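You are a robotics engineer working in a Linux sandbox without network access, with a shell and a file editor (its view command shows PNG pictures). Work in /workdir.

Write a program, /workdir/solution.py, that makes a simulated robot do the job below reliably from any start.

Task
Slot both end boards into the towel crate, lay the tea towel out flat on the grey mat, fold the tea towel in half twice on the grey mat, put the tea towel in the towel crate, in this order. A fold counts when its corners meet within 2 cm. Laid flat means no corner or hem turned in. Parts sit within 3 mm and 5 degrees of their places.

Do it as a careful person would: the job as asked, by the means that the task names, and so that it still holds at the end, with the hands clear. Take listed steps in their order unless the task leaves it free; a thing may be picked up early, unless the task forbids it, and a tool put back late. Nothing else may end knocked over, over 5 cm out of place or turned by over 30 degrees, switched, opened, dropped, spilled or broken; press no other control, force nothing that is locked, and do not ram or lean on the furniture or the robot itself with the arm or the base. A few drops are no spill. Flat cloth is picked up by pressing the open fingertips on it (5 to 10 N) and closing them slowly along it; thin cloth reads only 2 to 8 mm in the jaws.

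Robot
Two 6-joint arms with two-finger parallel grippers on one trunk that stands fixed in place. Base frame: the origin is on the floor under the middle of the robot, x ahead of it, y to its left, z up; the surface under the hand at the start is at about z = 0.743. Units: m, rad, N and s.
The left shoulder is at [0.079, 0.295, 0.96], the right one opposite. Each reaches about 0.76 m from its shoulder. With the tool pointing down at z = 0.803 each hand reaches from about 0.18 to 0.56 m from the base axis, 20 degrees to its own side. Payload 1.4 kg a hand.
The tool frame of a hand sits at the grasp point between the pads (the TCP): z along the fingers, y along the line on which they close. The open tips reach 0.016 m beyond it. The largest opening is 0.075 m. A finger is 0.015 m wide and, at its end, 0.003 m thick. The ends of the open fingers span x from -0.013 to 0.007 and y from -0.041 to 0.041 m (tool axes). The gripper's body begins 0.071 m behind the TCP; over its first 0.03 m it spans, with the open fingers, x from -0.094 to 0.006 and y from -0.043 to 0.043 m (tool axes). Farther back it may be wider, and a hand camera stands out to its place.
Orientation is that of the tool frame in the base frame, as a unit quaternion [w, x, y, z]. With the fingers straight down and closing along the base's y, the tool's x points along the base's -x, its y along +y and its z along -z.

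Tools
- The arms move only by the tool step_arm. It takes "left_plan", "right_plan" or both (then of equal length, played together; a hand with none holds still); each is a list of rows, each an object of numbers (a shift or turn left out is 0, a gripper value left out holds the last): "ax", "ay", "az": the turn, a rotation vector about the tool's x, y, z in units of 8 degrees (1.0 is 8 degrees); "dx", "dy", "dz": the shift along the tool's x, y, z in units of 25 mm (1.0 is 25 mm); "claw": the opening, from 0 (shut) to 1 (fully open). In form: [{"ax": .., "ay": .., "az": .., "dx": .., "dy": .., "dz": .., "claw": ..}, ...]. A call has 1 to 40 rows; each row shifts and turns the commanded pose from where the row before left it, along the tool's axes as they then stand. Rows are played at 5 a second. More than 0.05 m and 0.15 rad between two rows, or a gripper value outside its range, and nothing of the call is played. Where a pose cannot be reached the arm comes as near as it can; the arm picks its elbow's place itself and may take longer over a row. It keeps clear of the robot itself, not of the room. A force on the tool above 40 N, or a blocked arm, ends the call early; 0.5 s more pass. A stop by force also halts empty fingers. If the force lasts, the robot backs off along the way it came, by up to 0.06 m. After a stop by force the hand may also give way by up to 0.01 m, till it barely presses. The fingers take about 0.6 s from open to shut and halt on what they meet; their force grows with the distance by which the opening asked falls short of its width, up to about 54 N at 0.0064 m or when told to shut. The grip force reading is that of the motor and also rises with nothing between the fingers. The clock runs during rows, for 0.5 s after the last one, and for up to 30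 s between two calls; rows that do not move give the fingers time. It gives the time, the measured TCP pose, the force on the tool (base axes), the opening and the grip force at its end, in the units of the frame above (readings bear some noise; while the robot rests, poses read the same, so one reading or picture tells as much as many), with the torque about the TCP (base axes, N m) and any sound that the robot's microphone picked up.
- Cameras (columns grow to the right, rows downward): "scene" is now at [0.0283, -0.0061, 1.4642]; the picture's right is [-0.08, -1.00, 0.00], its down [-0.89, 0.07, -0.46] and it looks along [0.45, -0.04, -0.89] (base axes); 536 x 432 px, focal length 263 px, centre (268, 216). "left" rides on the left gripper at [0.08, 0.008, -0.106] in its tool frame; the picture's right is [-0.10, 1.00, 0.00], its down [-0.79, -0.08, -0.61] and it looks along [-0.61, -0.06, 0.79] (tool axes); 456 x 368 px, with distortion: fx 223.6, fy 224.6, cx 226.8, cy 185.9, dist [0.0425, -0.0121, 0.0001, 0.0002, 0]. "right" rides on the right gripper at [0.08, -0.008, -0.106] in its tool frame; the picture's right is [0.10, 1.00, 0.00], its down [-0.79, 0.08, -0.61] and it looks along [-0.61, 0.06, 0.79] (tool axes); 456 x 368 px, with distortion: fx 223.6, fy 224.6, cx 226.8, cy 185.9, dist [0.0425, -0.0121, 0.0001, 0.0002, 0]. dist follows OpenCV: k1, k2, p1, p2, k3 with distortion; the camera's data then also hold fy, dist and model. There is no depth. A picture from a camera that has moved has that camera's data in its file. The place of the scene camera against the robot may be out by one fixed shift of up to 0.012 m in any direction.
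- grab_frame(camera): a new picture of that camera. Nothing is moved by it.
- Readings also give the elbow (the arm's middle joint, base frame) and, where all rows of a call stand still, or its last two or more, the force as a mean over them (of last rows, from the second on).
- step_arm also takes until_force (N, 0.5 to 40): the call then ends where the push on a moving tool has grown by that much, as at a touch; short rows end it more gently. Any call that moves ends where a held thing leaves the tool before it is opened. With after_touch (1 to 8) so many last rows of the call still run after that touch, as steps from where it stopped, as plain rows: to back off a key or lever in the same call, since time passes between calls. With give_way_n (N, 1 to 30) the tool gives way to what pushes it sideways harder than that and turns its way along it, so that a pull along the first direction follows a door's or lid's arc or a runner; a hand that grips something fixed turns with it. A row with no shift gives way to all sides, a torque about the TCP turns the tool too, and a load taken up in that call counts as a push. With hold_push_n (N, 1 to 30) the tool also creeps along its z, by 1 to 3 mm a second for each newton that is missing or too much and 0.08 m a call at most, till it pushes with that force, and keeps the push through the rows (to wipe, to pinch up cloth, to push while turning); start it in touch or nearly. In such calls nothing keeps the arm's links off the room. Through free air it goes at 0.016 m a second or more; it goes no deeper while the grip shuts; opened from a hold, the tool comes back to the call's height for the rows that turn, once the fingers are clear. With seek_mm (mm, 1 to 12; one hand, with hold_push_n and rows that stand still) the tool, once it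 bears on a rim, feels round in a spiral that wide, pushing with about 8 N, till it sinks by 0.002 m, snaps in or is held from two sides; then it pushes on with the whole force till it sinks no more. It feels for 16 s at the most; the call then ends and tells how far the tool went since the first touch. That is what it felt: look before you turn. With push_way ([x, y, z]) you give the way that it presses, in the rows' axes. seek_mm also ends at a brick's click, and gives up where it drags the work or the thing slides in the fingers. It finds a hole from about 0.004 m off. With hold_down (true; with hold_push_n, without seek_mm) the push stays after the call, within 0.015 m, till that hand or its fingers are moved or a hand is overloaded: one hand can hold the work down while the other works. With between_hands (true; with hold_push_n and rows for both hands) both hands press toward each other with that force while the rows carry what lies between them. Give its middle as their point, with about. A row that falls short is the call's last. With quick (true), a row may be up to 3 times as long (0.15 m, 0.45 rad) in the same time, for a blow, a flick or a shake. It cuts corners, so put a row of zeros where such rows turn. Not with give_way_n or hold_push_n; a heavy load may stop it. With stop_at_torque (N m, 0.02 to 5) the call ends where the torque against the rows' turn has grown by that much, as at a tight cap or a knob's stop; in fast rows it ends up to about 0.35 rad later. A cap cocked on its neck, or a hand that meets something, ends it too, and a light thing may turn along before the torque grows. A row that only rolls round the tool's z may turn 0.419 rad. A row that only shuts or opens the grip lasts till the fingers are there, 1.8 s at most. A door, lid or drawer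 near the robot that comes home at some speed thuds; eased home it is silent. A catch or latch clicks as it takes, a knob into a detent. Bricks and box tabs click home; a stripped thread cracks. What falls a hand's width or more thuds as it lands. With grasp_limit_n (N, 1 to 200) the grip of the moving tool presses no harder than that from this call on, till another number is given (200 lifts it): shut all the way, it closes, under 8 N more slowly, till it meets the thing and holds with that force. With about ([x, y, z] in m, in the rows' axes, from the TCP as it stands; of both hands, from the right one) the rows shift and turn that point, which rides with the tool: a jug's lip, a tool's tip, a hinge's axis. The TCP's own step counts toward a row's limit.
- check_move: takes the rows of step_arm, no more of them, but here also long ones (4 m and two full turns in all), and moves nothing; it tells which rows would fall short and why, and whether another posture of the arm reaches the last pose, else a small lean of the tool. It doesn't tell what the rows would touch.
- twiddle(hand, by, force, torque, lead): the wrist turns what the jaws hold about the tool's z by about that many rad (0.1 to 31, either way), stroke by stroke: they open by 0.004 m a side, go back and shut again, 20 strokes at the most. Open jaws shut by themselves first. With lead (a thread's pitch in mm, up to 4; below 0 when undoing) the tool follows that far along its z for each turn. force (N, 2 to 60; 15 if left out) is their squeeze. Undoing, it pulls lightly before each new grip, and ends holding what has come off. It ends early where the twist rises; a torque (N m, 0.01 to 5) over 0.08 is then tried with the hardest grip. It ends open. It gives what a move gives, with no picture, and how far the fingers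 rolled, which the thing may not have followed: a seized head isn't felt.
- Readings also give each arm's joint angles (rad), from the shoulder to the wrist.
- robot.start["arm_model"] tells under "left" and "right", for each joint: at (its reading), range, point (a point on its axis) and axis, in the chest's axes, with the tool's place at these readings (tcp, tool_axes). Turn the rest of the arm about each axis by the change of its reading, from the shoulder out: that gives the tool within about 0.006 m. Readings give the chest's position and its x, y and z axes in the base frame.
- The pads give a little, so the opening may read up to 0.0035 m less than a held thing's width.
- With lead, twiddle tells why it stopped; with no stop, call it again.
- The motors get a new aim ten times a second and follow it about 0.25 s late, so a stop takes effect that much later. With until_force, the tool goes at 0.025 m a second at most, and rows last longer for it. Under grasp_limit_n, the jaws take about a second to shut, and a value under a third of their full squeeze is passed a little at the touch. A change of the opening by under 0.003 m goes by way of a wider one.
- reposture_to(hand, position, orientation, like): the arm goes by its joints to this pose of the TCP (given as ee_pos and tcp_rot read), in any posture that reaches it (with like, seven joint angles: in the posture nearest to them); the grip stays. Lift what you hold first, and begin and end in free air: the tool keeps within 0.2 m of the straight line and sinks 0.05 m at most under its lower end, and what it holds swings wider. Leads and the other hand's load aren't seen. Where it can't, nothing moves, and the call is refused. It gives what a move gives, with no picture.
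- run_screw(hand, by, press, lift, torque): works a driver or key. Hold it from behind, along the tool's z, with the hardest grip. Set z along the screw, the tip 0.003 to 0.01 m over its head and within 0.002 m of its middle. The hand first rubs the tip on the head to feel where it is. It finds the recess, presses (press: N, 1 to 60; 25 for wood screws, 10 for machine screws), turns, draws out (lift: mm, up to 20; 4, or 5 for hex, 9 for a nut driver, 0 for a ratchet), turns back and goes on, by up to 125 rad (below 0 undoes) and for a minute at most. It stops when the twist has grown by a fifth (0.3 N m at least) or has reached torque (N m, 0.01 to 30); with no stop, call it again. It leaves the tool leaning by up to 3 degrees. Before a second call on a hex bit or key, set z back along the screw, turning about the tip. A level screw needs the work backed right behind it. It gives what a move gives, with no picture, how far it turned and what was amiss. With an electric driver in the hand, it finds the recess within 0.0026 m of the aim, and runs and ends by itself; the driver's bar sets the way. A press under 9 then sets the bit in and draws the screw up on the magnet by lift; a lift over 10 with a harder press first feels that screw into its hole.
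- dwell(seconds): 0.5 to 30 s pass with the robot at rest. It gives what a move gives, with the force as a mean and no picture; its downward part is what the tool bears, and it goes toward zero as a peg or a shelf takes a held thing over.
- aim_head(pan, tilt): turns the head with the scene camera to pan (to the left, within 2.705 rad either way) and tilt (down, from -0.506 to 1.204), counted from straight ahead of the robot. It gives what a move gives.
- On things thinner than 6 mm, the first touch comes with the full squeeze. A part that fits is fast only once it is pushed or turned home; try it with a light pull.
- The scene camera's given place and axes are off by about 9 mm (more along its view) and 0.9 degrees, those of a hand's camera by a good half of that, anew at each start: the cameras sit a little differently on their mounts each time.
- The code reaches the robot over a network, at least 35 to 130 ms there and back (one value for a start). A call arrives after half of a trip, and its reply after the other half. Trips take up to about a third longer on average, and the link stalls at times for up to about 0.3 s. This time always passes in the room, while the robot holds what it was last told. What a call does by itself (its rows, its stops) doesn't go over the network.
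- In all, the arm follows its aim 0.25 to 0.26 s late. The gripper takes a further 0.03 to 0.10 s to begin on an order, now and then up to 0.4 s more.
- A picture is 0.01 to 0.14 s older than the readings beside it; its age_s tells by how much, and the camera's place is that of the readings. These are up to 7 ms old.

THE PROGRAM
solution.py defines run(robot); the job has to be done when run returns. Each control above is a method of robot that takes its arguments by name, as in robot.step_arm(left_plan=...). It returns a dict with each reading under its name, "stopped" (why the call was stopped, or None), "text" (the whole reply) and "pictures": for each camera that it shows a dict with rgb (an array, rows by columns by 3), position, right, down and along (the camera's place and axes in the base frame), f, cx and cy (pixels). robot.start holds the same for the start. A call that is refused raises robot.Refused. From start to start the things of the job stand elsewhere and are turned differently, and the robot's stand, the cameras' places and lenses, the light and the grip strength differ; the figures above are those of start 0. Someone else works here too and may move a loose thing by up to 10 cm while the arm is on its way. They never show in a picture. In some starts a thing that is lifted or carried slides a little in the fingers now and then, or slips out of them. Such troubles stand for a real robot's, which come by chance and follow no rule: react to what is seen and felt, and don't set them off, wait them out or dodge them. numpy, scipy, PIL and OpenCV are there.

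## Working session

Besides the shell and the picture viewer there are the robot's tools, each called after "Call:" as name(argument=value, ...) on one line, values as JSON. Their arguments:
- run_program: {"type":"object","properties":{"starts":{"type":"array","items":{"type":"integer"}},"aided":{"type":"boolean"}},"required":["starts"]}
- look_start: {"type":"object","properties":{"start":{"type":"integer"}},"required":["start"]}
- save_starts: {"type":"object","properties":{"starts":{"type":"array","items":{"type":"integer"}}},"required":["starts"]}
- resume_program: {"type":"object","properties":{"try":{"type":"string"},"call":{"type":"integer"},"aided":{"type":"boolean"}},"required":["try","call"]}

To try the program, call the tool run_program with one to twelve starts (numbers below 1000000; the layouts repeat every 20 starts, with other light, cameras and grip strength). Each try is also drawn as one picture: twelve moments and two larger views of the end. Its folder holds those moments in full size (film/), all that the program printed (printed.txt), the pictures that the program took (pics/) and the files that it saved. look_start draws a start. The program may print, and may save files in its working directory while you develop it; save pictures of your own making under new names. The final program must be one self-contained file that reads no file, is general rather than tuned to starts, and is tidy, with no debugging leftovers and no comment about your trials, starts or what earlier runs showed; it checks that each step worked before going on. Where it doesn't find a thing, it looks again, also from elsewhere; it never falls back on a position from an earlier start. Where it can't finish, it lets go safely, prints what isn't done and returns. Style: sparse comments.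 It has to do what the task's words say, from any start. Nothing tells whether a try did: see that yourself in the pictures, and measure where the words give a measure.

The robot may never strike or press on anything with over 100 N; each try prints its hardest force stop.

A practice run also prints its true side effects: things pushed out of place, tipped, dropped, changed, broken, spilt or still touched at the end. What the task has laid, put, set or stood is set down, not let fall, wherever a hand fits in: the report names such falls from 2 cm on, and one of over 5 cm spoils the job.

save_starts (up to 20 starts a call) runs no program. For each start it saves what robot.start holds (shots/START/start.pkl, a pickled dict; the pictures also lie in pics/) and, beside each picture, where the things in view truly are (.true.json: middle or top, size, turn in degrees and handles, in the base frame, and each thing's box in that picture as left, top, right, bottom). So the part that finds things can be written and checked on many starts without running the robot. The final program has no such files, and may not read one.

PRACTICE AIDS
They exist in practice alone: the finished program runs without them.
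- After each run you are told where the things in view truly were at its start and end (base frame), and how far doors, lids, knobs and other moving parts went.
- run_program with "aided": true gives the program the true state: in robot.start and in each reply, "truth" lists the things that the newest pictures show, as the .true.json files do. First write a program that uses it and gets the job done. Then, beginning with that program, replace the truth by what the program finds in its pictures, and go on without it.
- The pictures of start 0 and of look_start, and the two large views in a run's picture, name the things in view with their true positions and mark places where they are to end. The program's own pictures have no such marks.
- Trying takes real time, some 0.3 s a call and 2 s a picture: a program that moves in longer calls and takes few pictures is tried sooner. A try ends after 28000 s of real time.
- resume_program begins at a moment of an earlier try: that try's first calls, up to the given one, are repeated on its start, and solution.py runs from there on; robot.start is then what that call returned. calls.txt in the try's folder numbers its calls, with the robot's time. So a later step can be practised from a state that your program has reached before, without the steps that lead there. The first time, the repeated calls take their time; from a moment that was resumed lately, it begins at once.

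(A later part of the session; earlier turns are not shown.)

```bash
cd /workdir && ls src tmp | head -150 && cat tmp/t86.py && cat tmp/x10.py
```

```text
src:
a_core.py
b_motion.py
c_edges.py
d_world.py
e_boards.py
e_outline.py
f_cloth.py
g_spread.py
h_fold.py
i_job.py
z_dev.py

tmp:
_res.py
cl.py
cl.sh
cm.pkl
cm.py
cm2.py
cm3.py
cm4.py
col.py
data.pkl
e.py
e1.py
e2.py
e3.py
e4.py
e5.py
e6.py
e7.py
e8.py
e_common.py
f.sh
fit1.py
fit2.py
fit3.py
fit4.py
fit5.py
fit6.py
folds.py
h_fold_B.py
h_fold_classic.py
insp.py
looks.py
looks2.py
looks3.py
looks4.py
m0.png
m1.png
mkset.py
nb.py
o1.txt
o2.txt
ov.py
p.py
reach.py
set43.pkl
sum.py
t1.py
t10.py
t11.py
t12.py
t13.py
t14.py
t15.py
t16.py
t17.py
t18.py
t19.py
t2.py
t20.py
t3.py
t30.py
t31.py
t32.py
t33.py
t34.py
t35.py
t4.py
t40.py
t41.py
t42.py
t4b.py
t5.py
t50.py
t51.py
t52.py
t53.py
t54.py
t55.py
t56.py
t57.py
t5f.py
t6.py
t60.py
t61.py
t62.py
t63.py
t64.py
t65.py
t66.py
t67.py
t68.py
t7.py
t70.py
t71.py
t72.py
t73.py
t74.py
t75.py
t76.py
t77.py
t78.py
t79.py
t8.py
t80.py
t81.py
t82.py
t83.py
t84.py
t85.py
t86.py
t9.py
tails.py
tr.py
x1.py
x10.py
x10b.py
x11.py
x12.py
x13.py
x14.py
x15.py
x16.py
x17.py
x2.py
x3.py
x4.py
x5.py
x6.py
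x7.py
x8.py
x9.py
x_common.py
from replay import *
import re
load_all(globals()); note=lambda *a:None; towel_truth=lambda w:(0,0); dev_strip=lambda *a:None
def dev_bundle(L,sh,n,top,sc,out,below):
    A=sh.axes.T; c=T(i)[idx]
    print('  top',mm((top-below)@A),'%.2f'%sc,'out',mm((out-below)@A),*(['err',mm((top-c[2])@A),mm((c[:3]-c[3])@A)] if n==0 else [mm(sh.size)]),end='')
for run in sorted(glob.glob('runs/091_*')):
    run=run[5:]
    txt=open('runs/'+run+'/out.txt').read()
    if 'ABOVE' not in txt or run.endswith('121'): continue
    L,b,w,goto=rebuild(globals(),run); La=Laundry(w,None)
    def T(i):
        m=w.frames['mat']; h=heading(m[:3,0]); F=m@pose([0,0,0],turn(UP*(wrap(h,np.pi/2)-h)))@pose([-.445,.07,-.74])
        for n,kw,o in L[:i+1][::-1]:
            for t in o.get('truth',[]):
                if t['name']=='tea towel': return apply(F,t['own_corners'])
    for m in re.finditer(r'\[(\d+) \d+s\] (FLAT|STATE 1|STATE 2|ABOVE crate)',txt):
        i=int(m[1]); v=goto(i)
        if m[2]=='FLAT': sh=La.sheet(v,1); La.flat(sh) or print('notflat'); idx=[int((T(i)@(p@sh.axes)).argmax()) for p in PLACES]
        elif m[2]=='STATE 1': La.lenience=9; La.even(La.sheet(v,2))
        else:
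            print(run[-3:],i,m[2][:1],end='')
            r=La.misfit(La.sheet(v,4),La.bottom) if m[2]=='STATE 2' else La.misfit(Sheet(Outline(Chart(v,MAT_Z+.012,v.pose[:3,3]-(.03,.05,0),.36,.001))))
            print(' =>',round(r[0]*1000,0))

_RNG=[]
def pick(*a):
    if not _RNG: _RNG.append(np.random.default_rng(seed()))
    return a[_RNG[0].integers(len(a))]
_relay=Spreader.relay
def relay(S,sh):
    V.update(arrive=pick(.018,.04,.04,.06,.06),retreat=pick(0,.02),inset=pick(.005,.02),askew=pick(0,0,1),taut=pick(0,.007),drag=pick(.004,.022))
    if SPY.time<640 and sh.share>.9: S.shares=[]; S.ways=pick([],[],[],[False]*3)
    try: _relay(S,sh)
    finally: V['askew']=0
Spreader.relay=relay
_flat=Laundry.flat
def flat(L,sh):
    r=_flat(L,sh); note('isflat',r); return r and SPY.time>600
Laundry.flat=flat
```

```bash
cd /workdir && cat src/h_fold.py src/i_job.py src/z_dev.py
```

```text
# ---------------------------------------------------------------- folding and stowing

def on_side(sheet, side):
    """The point of the rim in the middle of a side."""
    a, b = (corner.point for corner in side)
    inward = np.cross(UP, unit(b - a))
    return sheet.outline.edge((a + b) / 2, inward * np.sign(inward @ (sheet.centre - a)))


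class Folder:
    """Folds the towel lengthwise, turns one end of the strip over onto the other and stows the bundle."""

    def __init__(self, hands):
        self.hands, self.world, self.body = hands, hands.world, hands.body

    def fold(self, sheet):
        """Lifts the open towel by its middle line, so that its halves hang together, and lays it down."""
        hands, way = self.hands, -level(V["slant"])
        marks = sorted((on_side(sheet, side) for side in sheet.sides[1::2]), key=lambda mark: -mark.point[1])
        holds = hands.chosen({hand: [Hold(mark.point + 0.014 * mark.inward - V['shift'] * sheet.axes[1], np.cross(UP, mark.inward), 0.045, mark, even=True)]
                              for hand, mark in zip(HANDS, marks)})
        hands.pinch(holds)
        hands.rise(HANDS, 0.025)
        middle = self.world.frames["mat"][:3, 3] + way * V['back'] + (0, 0.012, 0)
        goals = conveying(holds, middle, heading(way) - np.pi / 2, hands.tauten(0.005) + 0.006)
        hands.lay(goals, laying(way, (0.28, 0.16), (0.27, 0.145), (0.13, 0.11), (0.03, 0.025), (0.0, 0.018)))
        hands.leave_crease(goals, way)

    def end(self, sheet, side):
        """The middle of the left (1) or right (-1) end of a folded towel."""
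        return on_side(sheet, [sheet.corner(np.array([side, far])) for far in (-1, 1)])

    def fold_again(self, strip):
        """Brings one end of the strip onto the other; it is laid a little short, since ploughing draws it on."""
        hands, creep = self.hands, (V['past'], V['aside']) @ strip.axes
        hem, *corners = (at(place.point + creep, MAT_Z) for place in (self.end(strip, 1), *map(strip.corner, PLACES[::-3])))
        hold = hands.chosen({"right": [Scoop(self.end(strip, -1), 0.062, 4.0, V['pre'])]})["right"]
        hands.scoop("right", hold)
        way = hem - strip.axes[0] * Scoop.PLEAT - hold.point
        line = [hold.point + share * way + UP * (0.02 + 0.85 * norm(way) * min(share, 1 - share)) for share in np.linspace(0.125, 1, 15)]
        hands.carry({"right": line}, {"right": hold.rotation}, 0.09)
        hands.unroll("right", hold.rotation, Corner(hem, -hold.inward, 0), corners, 0.008)

    def stow(self, sheet):
        """Draws the bundle by its crease over the side wall into the crate, so that it never hangs free."""
        hands, crate = self.hands, self.world.frames["crate"]
        hold = Scoop(self.end(sheet, -1), V['depth'], V['pin'])
        hold.sides = (-1,)
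        hands.scoop("right", hands.chosen({"right": [hold]})["right"])
        way = crate[:3, 1] * np.sign(crate[:3, 1] @ (crate[:3, 3] - hold.point))
        end = at(crate[:3, 3] + way * 0.078, TABLE_Z + PLANK)
        upright = {"right": downward(heading(way) + np.pi / 2)}
        hands.carry({"right": np.linspace(hands.tip("right"), end - way * 0.33 + UP * 0.03, 5)[1:]}, upright, 0.08)
        if not self.world.crate_stays(self.world.overview()):
            raise Failed("the crate has been moved")
        line = laying(way, (0.33, 0.03), (0.31, 0.04), (0.24, V['high']), (0.05, V['high']), (0.022, 0.06), (0.0, 0.014))
        hands.carry({"right": end + line}, upright, 0.045)
        steps = [(0, 0.012, None), (0.002, 0.012, 0.014), (0.004, 0.014, 0.022), (0.004, 0.03, None), (0, 0.05, None), (0, 0.08, None)]
        self.body.step({"right": [(tips_at(end + UP * rise - way * back, upright["right"]), width) for back, rise, width in steps]})


# ---------------------------------------------------------------- the job

STEPS = ("slot both end boards into the crate", "lay the towel out flat", "fold it once", "fold it twice", "put it in the crate")


class Laundry:
    """Takes the towel through its steps, and goes back to an earlier one where a look shows that it must."""

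    def __init__(self, world, joiner):
        self.world, self.body, self.joiner, self.hands = world, world.body, joiner, Hands(world)
        self.spreader, self.folder = Spreader(self.hands), Folder(self.hands)
        self.done, self.mishaps, self.lenience, self.pattern, self.bottom = 0, 0, 0, None, None

    def look(self):
        self.body.park()
        view, frames = self.world.overview(), dict(self.world.frames)
        if not self.world.crate_stays(view):
            try:
                self.joiner.find()
            except Failed:
                self.world.frames = frames
        return view

    def sheet(self, view, layers):
        return Sheet(self.hands.outline(view, MAT_Z + 0.002 * layers))

    def on_mat(self, sheet, slack):
        return self.world.within("mat", sheet.outline.rim, MAT / 2 + slack).all()

    def flat(self, sheet):
        """Whether the towel lies across the mat with all its hems and corners out."""
        note('look', '%.2f' % sheet.share, towel_truth(self.world)[1], [round(k.quality, 1) for k in sheet.corners], mm(sheet.lengths.T.ravel()), 'dent', mm(sheet.dent()))
        if sheet.share < 0.995 or sheet.axes[0, 1] < 0.95 or not self.on_mat(sheet, 0.007):
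            return False
        self.pattern = Pattern(sheet)
        found = [self.pattern.find(sheet, place, place) for place in PLACES]
        note('flaws', [(mm(norm(sheet.corner(place).point - own)), round(float(score), 2)) for place, (own, score) in zip(PLACES, found)])
        return sheet.dent() < 0.013 and all(norm(sheet.corner(place).point - own) < 0.012 and score > 0.88 for place, (own, score) in zip(PLACES, found))

    def even(self, strip):
        """Whether the halves of a strip cover each other: where the lower falls short, the strip is too broad or a corner blunt."""
        slack = 0.001 * self.lenience
        if not strip.measures(TOWEL * (1, 0.51), 0.012 + 2 * slack):
            return False
        found = [self.pattern.find(strip, place, place) for place in PLACES[:2]]
        self.bottom = [found[0][0], strip.corner(PLACES[3]).point]
        dev_strip(self, strip, found)
        return all(norm(strip.corner(place).point - top) < 0.009 + slack and strip.breadth(place[0]) < TOWEL[1] / 2 + 0.0115 + slack
                   and score > 0.935 - 0.02 * self.lenience and strip.corner(place).quality > 0.5 - 0.15 * self.lenience
                   for place, (top, score) in zip(PLACES, found))

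    def misfit(self, bundle, bottom=None):
        """The widest gap between a bundle's corners, with the place and shift of a stroke that narrows it."""
        if (np.abs(bundle.size - TOWEL / 2) > 0.045).any() or bundle.axes[0, 1] < 0.8:
            return np.inf, None, None
        found = []
        for number, (place, spot) in enumerate(zip(PLACES[::3], np.array([(-1, -1), (-1, 0)]))):
            (top, score), outmost = self.pattern.find(bundle, place, spot, -1), bundle.outmost(place * (1, 0.5))
            below = at(bottom[number], top[2]) if bottom else outmost
            dev_bundle(self, bundle, number, top, score, outmost, below)
            widest = max(norm(a - b) for a, b in itertools.combinations((top, outmost, below), 2)) if score > 0.85 else np.inf
            found.append((widest, top - 0.04 * place @ bundle.axes, below - top + (below - outmost) / 2))
        return max(found, key=lambda fault: fault[0])

    def in_crate(self, view):
        rim = self.hands.outline(view, TABLE_Z + CRATE[2]).rim
        note('in crate', mm(np.abs(apply(inverse(self.world.frames["crate"]), rim)).max(0, initial=0)[:2] - (SLOT_X, CRATE[1] / 2)))
        return len(rim) > 0 and self.world.within("crate", rim, (SLOT_X + 0.005, CRATE[1] / 2)).all()

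    def evened(self, measure, enough):
        """Strokes a bundle's top layer till its corners meet; returns whether they do."""
        for strokes in range(5):
            widest, place, shift = measure()
            if widest < enough + 0.001 * strokes or widest > 0.06 or strokes == 4:
                return widest < 0.018
            self.hands.stroke(HANDS[int(place[1] < 0)], place, shift)

    def evened_on_mat(self):
        return self.evened(lambda: self.misfit(self.sheet(self.look(), 4), self.bottom), 0.015)

    def evened_in_crate(self, centre):
        def measure():
            above = self.hands.look_down("right", centre + (0.03, 0.05, 0))
            return self.misfit(Sheet(Outline(Chart(above, MAT_Z + 0.012, centre, 0.36, 0.001))))

        return self.evened(measure, 0.008)

    def advance(self):
        """Does the next thing that is due; True once the folded towel lies in the crate."""
        view = self.look()
        dev_state(self, view)
        sheet = self.sheet(view, max(2 * self.done, 1))
        if self.done == 0 and self.flat(sheet):
            dev_flat(self, sheet)
            self.done, self.spreader = 1, Spreader(self.hands)
            self.folder.fold(sheet)
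        elif self.done == 0:
            self.spreader.improve(sheet)
        elif self.done < 3 and sheet.measures(TOWEL * (1, 0.5), 0.06):
            self.from_strip(sheet)
        elif self.done == 1:
            self.done = 0
        elif self.on_mat(sheet, 0.03):
            self.from_bundle()
        elif self.done == 3 and self.in_crate(view) and self.evened_in_crate(sheet.centre) and dev_done(self):
            return True
        else:
            self.undo()
        self.mishaps = 0
        return False

    def from_strip(self, strip):
        if self.even(strip):
            self.done = 2
            self.folder.fold_again(strip)
        else:
            note('OPEN STRIP')
            self.done, self.lenience = 0, min(self.lenience + 1, 4)
            self.spreader.open_strip(strip)

    def from_bundle(self):
        if self.evened_on_mat():
            self.done, self.bottom = 3, None
            self.folder.stow(self.sheet(self.look(), 4))
        else:
            self.undo()

    def undo(self):
        self.done, sheet = 0, self.sheet(self.look(), 4)
        note('UNDO')
        if sheet.measures(TOWEL / 2, 0.05):
            self.spreader.open_up(sheet.outline, self.pattern.find(sheet, PLACES[0], PLACES[2], -1)[0])

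    def put_down(self):
        self.mishaps += 1
        if self.mishaps > 2:
            self.done = 0
        self.spreader.put_down()


def persist(worker, rounds):
    """Lets a worker advance till its part is done; after a mishap it puts down what it holds and looks anew."""
    for _ in range(rounds):
        if SPY.time > DEV_STOP: break
        try:
            if worker.advance():
                return True
        except Failed as mishap:
            note('failed', mishap)
            try:
                worker.put_down()
            except Failed as mishap:
                note('failed again', mishap)
                worker.body.jaws(dict.fromkeys(HANDS, OPENING))
    return False


def run(robot):
    body, done = Body(robot), 0
    world = World(body)
    try:
        world.survey()
        world.calibrate()
        joiner = Joiner(world)
        if persist(joiner, 14):
            note('BOARDS')
            laundry = Laundry(world, joiner)
            done = len(STEPS) if persist(laundry, 80) else 1 + laundry.done
        body.park()
    except Failed as mishap:
        print(f"Stopped: {mishap}")
    print("Done." if done == len(STEPS) else "Not done: " + "; ".join(STEPS[done:]))
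    dev_end(world, joiner)

import pickle as _pickle, time as _time, traceback as _tb
class _Spy:
    def __init__(s, robot):
        s.r=robot; s.start=robot.start; s.Refused=robot.Refused; s.log=[('start',{},robot.start)]; s.n=0; s.time=0; s.truth=robot.start.get('truth')
        if 'arm_model' not in s.start: s.start['arm_model']=_ARM_MODEL
    def __getattr__(s, name):
        def call(**kw):
            out=getattr(s.r,name)(**kw); s.n+=1
            s.log.append((name,kw,{k:v for k,v in out.items() if k!='text' or out['stopped'] or 'sound' in out['text'] or len(kw)>2}))
            s.time=out.get('time',s.time)
            if 'truth' in out: s.truth=out['truth']
            return out
        return call
_run=run
import builtins as _bi
_LINES=[]
def print(*a):
    _LINES.append(' '.join(str(x) for x in a))
def note(*a):
    print(f'[{SPY.n} {SPY.time:.0f}s]',*[np.round(np.asarray(x,float),4).tolist() if isinstance(x,(np.ndarray,float,np.floating)) else x for x in a])
def run(robot):
    global SPY
    SPY=_Spy(robot); t=_time.time(); c=_time.process_time()
    try: _run(SPY)
    except Exception: print('CRASH',_tb.format_exc()[-600:])
    _pickle.dump(SPY.log,open('log.pkl','wb'))
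    _pickle.dump(_CAL,open('cals.pkl','wb'))
    open('out.txt','w').write('\n'.join(_LINES)+'\n')
    for l in _LINES:
        if l.startswith(('CRASH','Not done','Done','!')): _bi.print(l)
    _bi.print('wall',round(_time.time()-t),'cpu',round(_time.process_time()-c))
def mm(a): return np.int32(np.round(np.array(a)*1000)).tolist()
def true_frame(w):
    m=w.frames['mat']; h=heading(m[:3,0]); return m@pose([0,0,0],turn(UP*(wrap(h,np.pi/2)-h)))@pose([-.445,.07,-.74])
def towel_truth(w):
    for n,kw,o in SPY.log[::-1]:
        for t in o.get('truth',[]):
            if t['name']=='tea towel': return apply(true_frame(w),t['own_corners']),t['lies_open']
    return np.zeros((4,3)),0
def seed(): return int(abs(SPY.start['pictures']['scene']['rgb'].astype(int).sum()))
_CAL={}
def _keep(name):
    f=getattr(World,name)
    def g(w,*a,**k):
        v=f(w,*a,**k)
        _CAL[SPY.n]=dict(pose=v.pose,frames=dict(w.frames),head=w.head,mount=dict(w.mount),command=dict(w.body.command),drift={h:(d.values,d.doubt) for h,d in w.body.drift.items()})
        return v
    setattr(World,name,g)
_keep('overview'); _keep('peek')
def restore(w,c):
    A=np.array
    w.frames={k:A(v) for k,v in c['frames'].items()}; w.head=A(c['head']); w.mount={k:A(v) for k,v in c['mount'].items()}
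    for h,(v,d) in c['drift'].items(): D=w.body.drift[h]; D.values=A(v); D.doubt=A(d); D.settled=True; w.body.command[h]=A(c['command'][h])
def truth_of(name):
    return [(mm(t.get('centre',t.get('top'))),t.get('yaw'),t.get('tilt')) for t in SPY.truth or [] if t['name']==name]
def nearest_corner(w,p):
    d=np.linalg.norm((towel_truth(w)[0]-p)[:,:2],axis=1); return 'c%d:%d'%(d.argmin(),1000*d.min())
def dev_look(w,t,cam='scene'):
    w.overview() if cam=='scene' else w.peek(cam) if cam else None
    c,o=towel_truth(w); note(t,mm(c),o)

DEV_END=True; DEV_STOP=900; _IDX=[0,1,2,3]
def _T(L): return towel_truth(L.world)[0][_IDX]
def dev_flat(L,sh):
    c,o=towel_truth(L.world); _IDX[:]=[int((c@(p@sh.axes)).argmax()) for p in PLACES]
    if 'dev_pick' in globals(): dev_pick()
    note('FLAT',o,dict(V))
def dev_state(L,view):
    if not L.done: return
    sh=L.sheet(view,min(2*L.done,6)); lt,rt,rb,lb=c=_T(L); A=sh.axes.T; D=np.linalg.norm((c[:,None]-c)[...,:2],axis=2)
    note('STATE',L.done,'%.2f'%sh.share,mm(sh.lengths.T.ravel()),'lt,rt,rb-lb',mm((c[:3]-lb)@A),'gaps',mm([D[0,3],D[1,2],D.max()]))
def dev_strip(L,sh,found):
    lt,rt,rb,lb=_T(L); A=sh.axes.T
    note('strip',*['true %s seen %s %.2f B %d q %.1f |'%(mm((b-t)@A*p),mm((sh.corner(p).point-q)@A*p),sc,mm(sh.breadth(p[0])),sh.corner(p).quality) for p,t,b,(q,sc) in zip(PLACES,(lt,rt),(lb,rb),found)])
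def spread(c): return mm(np.linalg.norm((c[:,None]-c)[...,:2],axis=2).max()),mm(np.linalg.norm(c[:,None]-c,axis=2).max())
def dev_bundle(L,sh,n,top,sc,out,below):
    c=_T(L); A=sh.axes.T
    note('bundle',L.done,n,'top',mm((top-below)@A),'%.2f'%sc,'out',mm((out-below)@A),*(['err',mm((top-c[2])@A),'lt,rt,rb',mm((c[:3]-c[3])@A),'spread',*spread(c)] if n==0 else [mm(sh.size)]))
def dev_done(L):
    note('DONE',*spread(_T(L))); return DEV_END
def dev_end(w,J):
    parts=J.find(); c=towel_truth(w)[0]; D=np.linalg.norm((c[:,None]-c)[...,:2],axis=2)
    print('! END',round(SPY.time),'spread',mm(D.max()),'seated',[bool(any(J.seated(p,s) for p in parts)) for s in J.slots()])
```

```bash
cd /workdir && cat src/e_outline.py src/g_spread.py
```

```text
# ---------------------------------------------------------------- seeing the towel

CLOTH_Z = MAT_Z + 0.002
STRIPE = 0.034
PLACES = np.array([(1, 1), (-1, 1), (-1, -1), (1, -1)])


class Corner:
    """A corner of the towel's outline, with the way along its middle into the cloth."""

    def __init__(self, point, inward, quality):
        self.point, self.inward, self.quality = point, inward, quality


class Outline:
    """The towel in a chart: its area, its rim and those corners at which two hems meet."""

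    def __init__(self, chart):
        self.chart, rgb = chart, chart.rgb
        red = reddish(rgb) & chart.seen
        warmth = rgb[..., 0] / (rgb[..., 2] + 1)
        light = ((rgb[..., 0] > 145) & (warmth > 0.87) | (rgb[..., 0] > 70) & (warmth > 1.02)) & ~wooden(rgb)
        mask = (red | light) & chart.seen & morph(red, cv2.MORPH_DILATE, 0.034 / chart.step)
        mask = ndimage.binary_fill_holes(morph(mask, cv2.MORPH_CLOSE, 0.005 / chart.step))
        labels, count = ndimage.label(morph(mask, cv2.MORPH_OPEN, 1))
        stripes = ndimage.sum(red, labels, np.arange(count + 1)) * chart.step ** 2
        self.mask = (labels > 0) & (stripes > max(1e-4, 0.05 * stripes[1:].max(initial=0)))[labels]
        self.points = chart.points[self.mask]
        self.area = len(self.points) * chart.step ** 2
        self.clear = ~morph(np.pad(~chart.seen[1:-1, 1:-1], 1, constant_values=True), cv2.MORPH_DILATE, 3)
        self.loops = [loop[:, 0, ::-1] for loop in cv2.findContours(self.mask.astype(np.uint8), cv2.RETR_EXTERNAL, cv2.CHAIN_APPROX_NONE)[0]]
        self.rim = chart.point(np.concatenate([np.zeros((0, 2)), *(loop[self.clear[tuple(loop.T)]] for loop in self.loops)]))
        self.redness = np.log((rgb[..., 0] + 4) / (rgb[..., 1] + 4))
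        self.corners = [corner for loop in self.loops for corner in self.corners_of(loop)]

    def weave(self, point, radius):
        """The direction of the stripes round a point, times four, as a complex number that is 1 long where they agree."""
        offsets = (self.points - point)[:, :2]
        near = np.linalg.norm(offsets, axis=1) < radius
        if near.sum() < 20:
            return 0j
        redness = self.redness[self.mask][near]
        angles = np.linspace(0, np.pi, 24, endpoint=False)
        waves = np.exp(2j * np.pi / STRIPE * offsets[near] @ np.array([np.cos(angles), np.sin(angles)]))
        power = np.abs((redness - redness.mean()) @ waves) ** 4 + 1e-12
        return power @ np.exp(4j * angles) / power.sum()

    def nearest(self, point):
        gaps = np.linalg.norm((self.points - point)[:, :2], axis=1)
        if gaps.min(initial=1) > 0.035:
            raise Failed("the towel is no longer where it was seen")
        return self.points[gaps.argmin()]

    def edge(self, point, inward, reach=0.04):
        """The rim near a point, as met by one who comes along inward."""
        offsets = self.points - point
        near = (np.abs(offsets @ np.cross(UP, inward)) < 0.012) & (np.abs(offsets @ inward) < reach)
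        if not near.any():
            raise Failed("the towel is no longer where it was seen")
        return Corner(point + inward * (offsets[near] @ inward).min(), inward, 0.0)

    def corner_toward(self, inward):
        """The outmost corner as met by one who comes along inward; a mere point of the rim has no quality."""
        if not len(self.points):
            raise Failed("the towel is not to be seen")
        outmost = Corner(self.points[(self.points @ inward).argmin()], inward, 0.0)
        found = [corner for corner in self.corners if corner.inward @ inward > 0.8 and norm(corner.point - outmost.point) < 0.04]
        return max([outmost, *found], key=lambda corner: corner.quality)

    def corners_of(self, loop):
        points = ndimage.gaussian_filter1d(self.chart.point(loop), 1.0, axis=0, mode="wrap")
        run = np.r_[0, np.cumsum(np.linalg.norm(np.diff(points, axis=0), axis=1))]
        even = np.searchsorted(run, np.arange(0, run[-1], 0.002))
        points, clear = points[even], self.clear[tuple(loop[even].T)]
        if len(points) < 60:
            return
        ahead, behind = np.roll(points, -12, 0) - points, points - np.roll(points, 12, 0)
        bend = -np.arctan2(np.cross(behind, ahead)[:, 2], (behind * ahead).sum(1)) * np.sign(cv2.contourArea(np.float32(loop[:, ::-1]), True))
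        for index in np.nonzero((bend > 0.9) & (bend == ndimage.maximum_filter1d(bend, 21, mode="wrap")))[0]:
            if not clear[np.arange(index - 14, index + 15) % len(points)].all():
                continue
            sides = [(index + way * np.arange(4, 22)) % len(points) for way in (1, -1)]
            sides = [points[side[clear[side]]] for side in sides]
            ways = [np.linalg.svd(side - side.mean(0))[2][0] for side in sides]
            ways = [way * np.sign(way @ (side[-1] - side[0])) for way, side in zip(ways, sides)]
            if abs(ways[0] @ ways[1]) > 0.5:
                continue
            along = np.linalg.lstsq(np.c_[ways[0], -ways[1]], sides[1].mean(0) - sides[0].mean(0), rcond=None)[0][0]
            tip, inward = sides[0].mean(0) + along * ways[0], unit(ways[0] + ways[1])
            weave = self.weave(tip + 0.035 * inward, 0.048)
            twist = abs(np.angle(-weave * np.exp(-4j * heading(inward)))) / 4
            faults = np.array([ways[0] @ ways[1] / 0.35, twist / 0.2, norm(tip - points[index]) / 0.012, max(0.45 - abs(weave), 0) / 0.3])
            quality = float(np.exp(-faults @ faults))
            if quality > 0.1:
                yield Corner(tip, inward, quality)


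class Sheet:
    """An outline taken as a rectangle: its corners in turn, the first two on a long side."""

    def __init__(self, outline):
        if not len(outline.points):
            raise Failed("the towel is not to be seen")
        self.outline, self.centre = outline, outline.points.mean(0)
        box = cv2.boxPoints(cv2.minAreaRect(np.float32(outline.points[:, :2])))
        box = np.roll(box, int(norm(box[1] - box[0]) < norm(box[2] - box[1])), 0)
        self.corners = [outline.corner_toward(at(unit(unit(before - point) + unit(after - point)), 0))
                        for before, point, after in zip(np.roll(box, 1, 0), box, np.roll(box, -1, 0))]
        self.sides = list(zip(self.corners, self.corners[1:] + self.corners[:1]))
        self.lengths = np.array([norm(a.point - b.point) for a, b in self.sides]).reshape(2, 2)
        self.share = outline.area / TOWEL.prod()
        self.square = min(corner.quality for corner in self.corners)
        self.size, along = np.linalg.norm(box[1:3] - box[:2], axis=1), at(unit(box[1] - box[0]), 0)
        self.axes = np.array([along, np.cross(along, UP)]) * np.sign(along[1] + 1e-9)

    def corner(self, place):
        """The corner on the left (1) or right (-1), and on the far (1) or near (-1) side."""
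        return max(self.corners, key=lambda corner: corner.point @ (place @ self.axes))

    def outmost(self, way):
        return self.outline.points[(self.outline.points @ (way @ self.axes)).argmax()]

    def dent(self):
        """How far the rim lies, at the most, inside the full towel as fitted to the corners."""
        corners = np.array([self.corner(place).point for place in PLACES])
        spin = np.angle((corners[:, :2] @ (1, 1j)) @ ((PLACES * TOWEL) @ (-1j, 1)))
        offsets = (self.outline.rim - corners.mean(0)) @ np.array([level(spin + np.pi / 2), level(spin)]).T
        return (TOWEL / 2 - np.abs(offsets)).min(1).max()

    def measures(self, size, slack):
        return (np.abs(self.lengths - size) < slack).all() and abs(self.outline.area / np.prod(size) - 1.05) < 0.22

    def breadth(self, side):
        """The mean width near the left (1) or right (-1) end."""
        depths = (self.corner(np.array([side, 1])).point - self.outline.points) @ self.axes[0] * side
        return (np.abs(depths - 0.09) < 0.04).sum() * self.outline.chart.step ** 2 / 0.08


class Pattern:
    """Where the stripes run on the flat towel: by them the top layer of a pile is told from those below."""

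    STEP, PATCH, REACH = 0.001, 0.046, (-0.008, 0.05)

    def __init__(self, sheet):
        outline, waves = sheet.outline, 0
        for place in PLACES:
            corner = sheet.corner(place).point
            hems = np.array([unit(sheet.corner(place * flip).point - corner) for flip in ((-1, 1), (1, -1))])
            depths = (outline.points - corner) @ np.linalg.pinv(hems)
            near = (np.abs(depths - 0.005 - STRIPE) < STRIPE).all(1)
            redness = outline.redness[outline.mask][near]
            waves = waves + (redness - redness.sum() / max(near.sum(), 1)) @ np.exp(2j * np.pi / STRIPE * place * (TOWEL / 2 - depths[near] + 0.002))
        self.phases = np.angle(waves)

    def find(self, sheet, place, spot, facing=1):
        """Where a spot of the towel (in halves of its size) lies on top at that corner of a pile, and how well it matches."""
        outline, start = sheet.outline, sheet.corner(place).point
        spots = spot * TOWEL / 2 - facing * np.outer(np.arange(0.004, self.PATCH, self.STEP), place)
        stripes = np.maximum(np.cos(2 * np.pi / STRIPE * spots - self.phases), -0.2)
        patch = np.float32(stripes[:, :1] + stripes[:, 1] + 0.7 * stripes[:, :1] * stripes[:, 1])
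        depths = np.arange(self.REACH[0], self.REACH[1] + self.PATCH, self.STEP)
        grid, found = np.stack(np.meshgrid(depths, depths, indexing="ij"), -1), []
        for twists in itertools.product((0, -0.1, 0.1, -0.2, 0.2), repeat=2):
            inward = np.array([-side * turn(UP * twist) @ axis for side, twist, axis in zip(place, twists, sheet.axes)])
            cells = outline.chart.cell(start + (grid + 0.004) @ inward)
            scores = cv2.matchTemplate(sample(np.float32(outline.redness), cells[..., ::-1]), patch, cv2.TM_CCOEFF_NORMED)
            merits = scores - 5 * grid[:len(scores), :len(scores)].sum(-1) - 0.6 * np.square(twists).sum()
            for cell in np.argwhere(scores == ndimage.maximum_filter(scores, 21)):
                found.append((merits[tuple(cell)], start + grid[tuple(cell)] @ inward, scores[tuple(cell)]))
        return max(found, key=lambda match: match[0])[1:]


# ---------------------------------------------------------------- laying the towel out

def corner_holds(corner, askew=0.0, width=0.042):
    """Holds that pinch a corner along its middle or, at the cost of askew, along either hem."""
    holds = []
    for side in (-1, 0, 1):
        inward = level(heading(corner.inward) + side * np.pi / 4)
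        aside = level(heading(corner.inward) - side * np.pi / 4) * (0.012 if side else 0.003)
        holds.append(Hold(corner.point + inward * (0.008 + width) + aside, inward, width, corner, askew * (abs(side) if not V['askew'] else 3 * (abs(inward[1]) < 0.9))))
    return holds


def inner_holds(outline, rim_point):
    """Wide holds just inside a point of the rim."""
    near = outline.points[np.linalg.norm(outline.points - rim_point, axis=1) < 0.06]
    mark = Corner(rim_point, unit(near.mean(0) - rim_point), 0.0)
    ways = [level(heading(mark.inward) + turned) for turned in np.arange(-2, 2) * np.pi / 4]
    return [Hold(rim_point + (0.024 + 0.01 * way @ mark.inward) * mark.inward + 0.03 * way, way, 0.06, mark, 1.3 - 0.3 * way @ mark.inward)
            for way in ways]


def rough_holds(outline, rim_point):
    corners = [corner for corner in outline.corners if corner.quality > 0.4 and norm(corner.point - rim_point) < 0.04]
    return sum(map(corner_holds, corners), inner_holds(outline, rim_point))


class Spreader:
    """Opens the towel by hanging it from ever better holds and drawing it over the mat."""

    def __init__(self, hands):
        self.hands, self.world, self.body = hands, hands.world, hands.body
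        self.middle = self.world.frames["mat"][:3, 3] + (0, 0.005, 0)
        self.chance = np.random.default_rng(0)
        self.ways, self.shares = [], []

    def take_anywhere(self, outline):
        """Pinches the clearest corner, or else a place that sticks out far."""
        centre, best = outline.points.mean(0), (None, np.inf)
        places = [(corner.point, 6 * corner.quality) for corner in outline.corners if corner.quality > 0.45]
        places += [(outline.rim[(outline.rim @ level(angle)).argmax()], 0.0) for angle in np.arange(8) * np.pi / 4]
        for point, worth in places:
            hand = HANDS[int(point[1] < 0)]
            holds, cost = self.hands.choose({hand: rough_holds(outline, point)})
            cost += 2 * abs(norm((point - self.body.arms[hand].base)[:2]) - 0.4) - 40 * min(norm(point - centre), 0.13) - worth + self.chance.random()
            best = min(best, (holds, cost), key=lambda option: option[1])
        if best[0] is None:
            raise Failed("the towel is out of reach")
        self.hands.pinch(best[0])
        return next(iter(best[0]))

    def take_outmost(self, hand, outline, angle):
        """Pinches the towel where it reaches farthest toward a heading, or near there."""
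        for turned in (0, 0.5, -0.5, 1, -1):
            holds, _ = self.hands.choose({hand: rough_holds(outline, outline.rim[(outline.rim @ level(angle + turned)).argmax()])})
            if holds:
                return self.hands.pinch(holds)
        raise Failed("the towel is out of reach")

    def hang(self, hand):
        """How far the towel hangs down from a hand."""
        view = self.world.overview()
        eye, tip = view.pose[:3, 3], self.hands.tip(hand)
        lowest = self.hands.outline(view).points[:, 0].min(initial=1.0)
        length = tip[2] - eye[2] + (eye[2] - CLOTH_Z) * (tip[0] - eye[0]) / (lowest - eye[0])
        note('hang', length, mm(tip[2] - towel_truth(self.world)[0][:, 2]))
        return length

    def trail(self, hand):
        """Hangs the towel from one hand and draws it over the mat; the other hand takes the corner that trails."""
        hands, side, y = self.hands, SIDE[hand], self.middle[1]
        start = hands.tip(hand)
        hands.carry({hand: [at(start, max(start[2], 0.9)), (0.45, (start[1] + y + side * 0.2) / 2, 1.13), (0.46, y + side * 0.1, 1.27),
                            (0.46, y - side * 0.06, 1.25)]}, {hand: downward(-side * 0.7)}, 0.22)
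        scale = np.clip(self.hang(hand) / 0.5, 0.6, 1)
        line = ((0.46, -0.06, 0.507), (0.46, 0.09, 0.447), (0.44, 0.26, 0.327), (0.42, 0.39, 0.177))
        hands.carry({hand: [(x, y + side * scale * aside, MAT_Z + scale * rise) for x, aside, rise in line]}, {hand: downward()}, 0.17)
        for _ in range(3):
            outline, tip = hands.outline(), hands.tip(hand)
            short = side * y - (side * outline.rim[:, 1]).min()
            if short < 0.0 or abs(tip[1]) > 0.5:
                break
            hands.carry({hand: [tip + (0, side * (short + 0.04), 0)]}, {hand: downward()}, 0.12)
        self.take_outmost(OTHER[hand], outline, -side * np.pi / 2)

    def drape(self):
        """Hangs the towel taut between both hands and lays it over the mat toward the robot; returns its span."""
        hands, (x, y, _) = self.hands, self.middle
        half = max(hands.span() / 2 - 0.003, 0.08)
        hands.swing({hand: np.array([x + 0.04, y + SIDE[hand] * half, 1.1]) for hand in HANDS}, dict.fromkeys(HANDS, downward()))
        span = hands.tauten()
        goals = {hand: Hold((x - 0.135, y + 0.01 + SIDE[hand] * min(span, 0.46) / 2), level(0), 0) for hand in HANDS}
        for goal in goals.values():
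            goal.rotation = downward()
        hands.lay(goals, skimming(level(np.pi), TOWEL[1] - 0.03, 0.09, 0.04))
        return span

    def neighbour(self, outline):
        """The hand that is to change its hold, and its corner: the end of a long hem that runs on top to the other hand."""
        options = []
        for hand, corner in itertools.product(HANDS, outline.corners):
            hem = at(self.hands.tip(OTHER[hand]), CLOTH_Z) - corner.point
            if hem[0] < -0.09 and norm(hem) > 0.33:
                inside = np.cross(UP, unit(hem)) * np.sign(np.cross(hem, corner.inward)[2])
                weave = outline.weave(corner.point + hem / 2 + 0.045 * inside, 0.055)
                options.append(((weave * np.exp(-4j * heading(hem))).real + 0.5 * corner.quality, hand, corner))
        note('neighbours', [(round(a, 2), h, mm(c.point[:2]), round(c.quality, 2)) for a, h, c in options])
        return max(options, key=lambda option: option[0], default=(0, None, None))[1:]

    def open_up(self, outline, top=None):
        """One try to get from any heap, or a bundle's top corner, by way of two opposite corners to a towel that lies about open."""
        hands, self.ways, self.shares = self.hands, [True], []
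        holds = top is not None and hands.choose({"right": inner_holds(outline, top)})[0]
        if holds:
            hands.pinch(holds)
        self.trail("right" if holds else self.take_anywhere(outline))
        if self.drape() > 0.39:
            outline = hands.outline()
            hand, corner = self.neighbour(outline)
            if hand and outline.area < 0.75 * TOWEL.prod():
                hands.let_go([hand])
                hands.pinch(hands.chosen({hand: rough_holds(outline, corner.point)}))
                self.drape()
        hands.let_go(HANDS)

    def hem_holds(self, sheet, hem):
        """The best holds of both hands on the ends of a hem, and their cost."""
        options = [self.hands.choose({hand: corner_holds(corner, 1.5) if corner.quality > 0.2 else rough_holds(sheet.outline, corner.point)
                                      for hand, corner in zip(HANDS, ends)})
                   for ends in (hem, hem[::-1]) if unit(ends[1].point - ends[0].point)[1] < 0.3]
        return min(options, key=lambda option: option[1])

    def relay(self, sheet):
        """Takes a long hem by its corners and lays the towel down anew, toward the robot or, more smoothly, away from it."""
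        hands, options = self.hands, []
        for hem in sheet.sides[::2]:
            holds, cost = self.hem_holds(sheet, hem)
            if holds:
                left, right = (holds[hand].mark.point for hand in HANDS)
                toward, quality = bool(np.cross(left - right, UP) @ (sheet.centre - left) > 0), min(corner.quality for corner in hem)
                repeats = len(list(itertools.takewhile(lambda way: way == toward, reversed(self.ways))))
                options.append((0.3 * cost - quality - (quality > 0.3 and not toward) + 0.9 * repeats + 0.3 * self.chance.random(), toward, holds))
        if not options:
            return self.open_up(sheet.outline)
        _, toward, holds = min(options, key=lambda option: option[0])
        note('relay', toward, dict(V))
        hands.pinch(holds)
        self.lay_out(holds, toward)

    def lay_out(self, holds, toward):
        hands, way = self.hands, level(np.pi * toward)
        self.ways.append(toward)
        hands.rise(HANDS, 0.025)
        goals = conveying(holds, self.middle + (0, 0.01, 0) + way * 0.15, np.pi / 2, hands.tauten(0.006) + V['taut'])
        goals = hands.choose({hand: [goal] for hand, goal in goals.items()})[0] or goals
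        line = skimming(way, TOWEL[1] - 0.015, 0.14 if toward else 0.075)
        if V['arrive'] > 0.02:
            line = line[:4] + laying(way, (0.273, 0.263), (0.075, 0.075), (0.02, V['arrive']))
        hands.lay(goals, line)
        hands.unpinch(goals, way)

    def open_strip(self, strip):
        """Undoes the first fold; holds well inside the corners take the upper layer alone."""
        hands = self.hands
        hands.pinch(hands.chosen({hand: [Hold(strip.corner(place).point - place * (0.06, 0.058) @ strip.axes, strip.axes[0], 0.045, even=True)]
                                  for hand, place in zip(HANDS, PLACES)}))
        self.ways.append(True)
        self.drape()
        hands.let_go(HANDS)

    def improve(self, sheet):
        """Lays a towel that is mostly open anew as long as that leads anywhere, or else begins from one corner."""
        self.shares.append(sheet.share)
        stuck = len(self.shares) > 9 or len(self.shares) > 4 and max(self.shares[-3:]) < 0.88
        if not stuck and (sheet.share > 0.62 or sheet.lengths.max() > 0.4 and sheet.square > 0.1):
            self.relay(sheet)
        else:
            self.open_up(sheet.outline)

    def put_down(self):
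        """Lays whatever is held on the mat and lets go."""
        hands = self.hands
        held = [hand for hand in HANDS if hands.holds(hand)]
        if len(held) == 1 and hands.tip(held[0])[2] > 0.8:
            hand = held[0]
            hands.let_go([OTHER[hand]])
            self.body.park([OTHER[hand]])
            line = np.linspace((0.45, self.middle[1] - SIDE[hand] * 0.06, 1.05), (0.42, self.middle[1] + SIDE[hand] * 0.12, 0.77), 4)
            hands.carry({hand: [at(hands.tip(hand), max(hands.tip(hand)[2], 0.95)), *line]}, {hand: downward()})
        elif held and max(hands.tip(hand)[2] for hand in held) > 0.8:
            self.drape()
        hands.let_go(HANDS)
```

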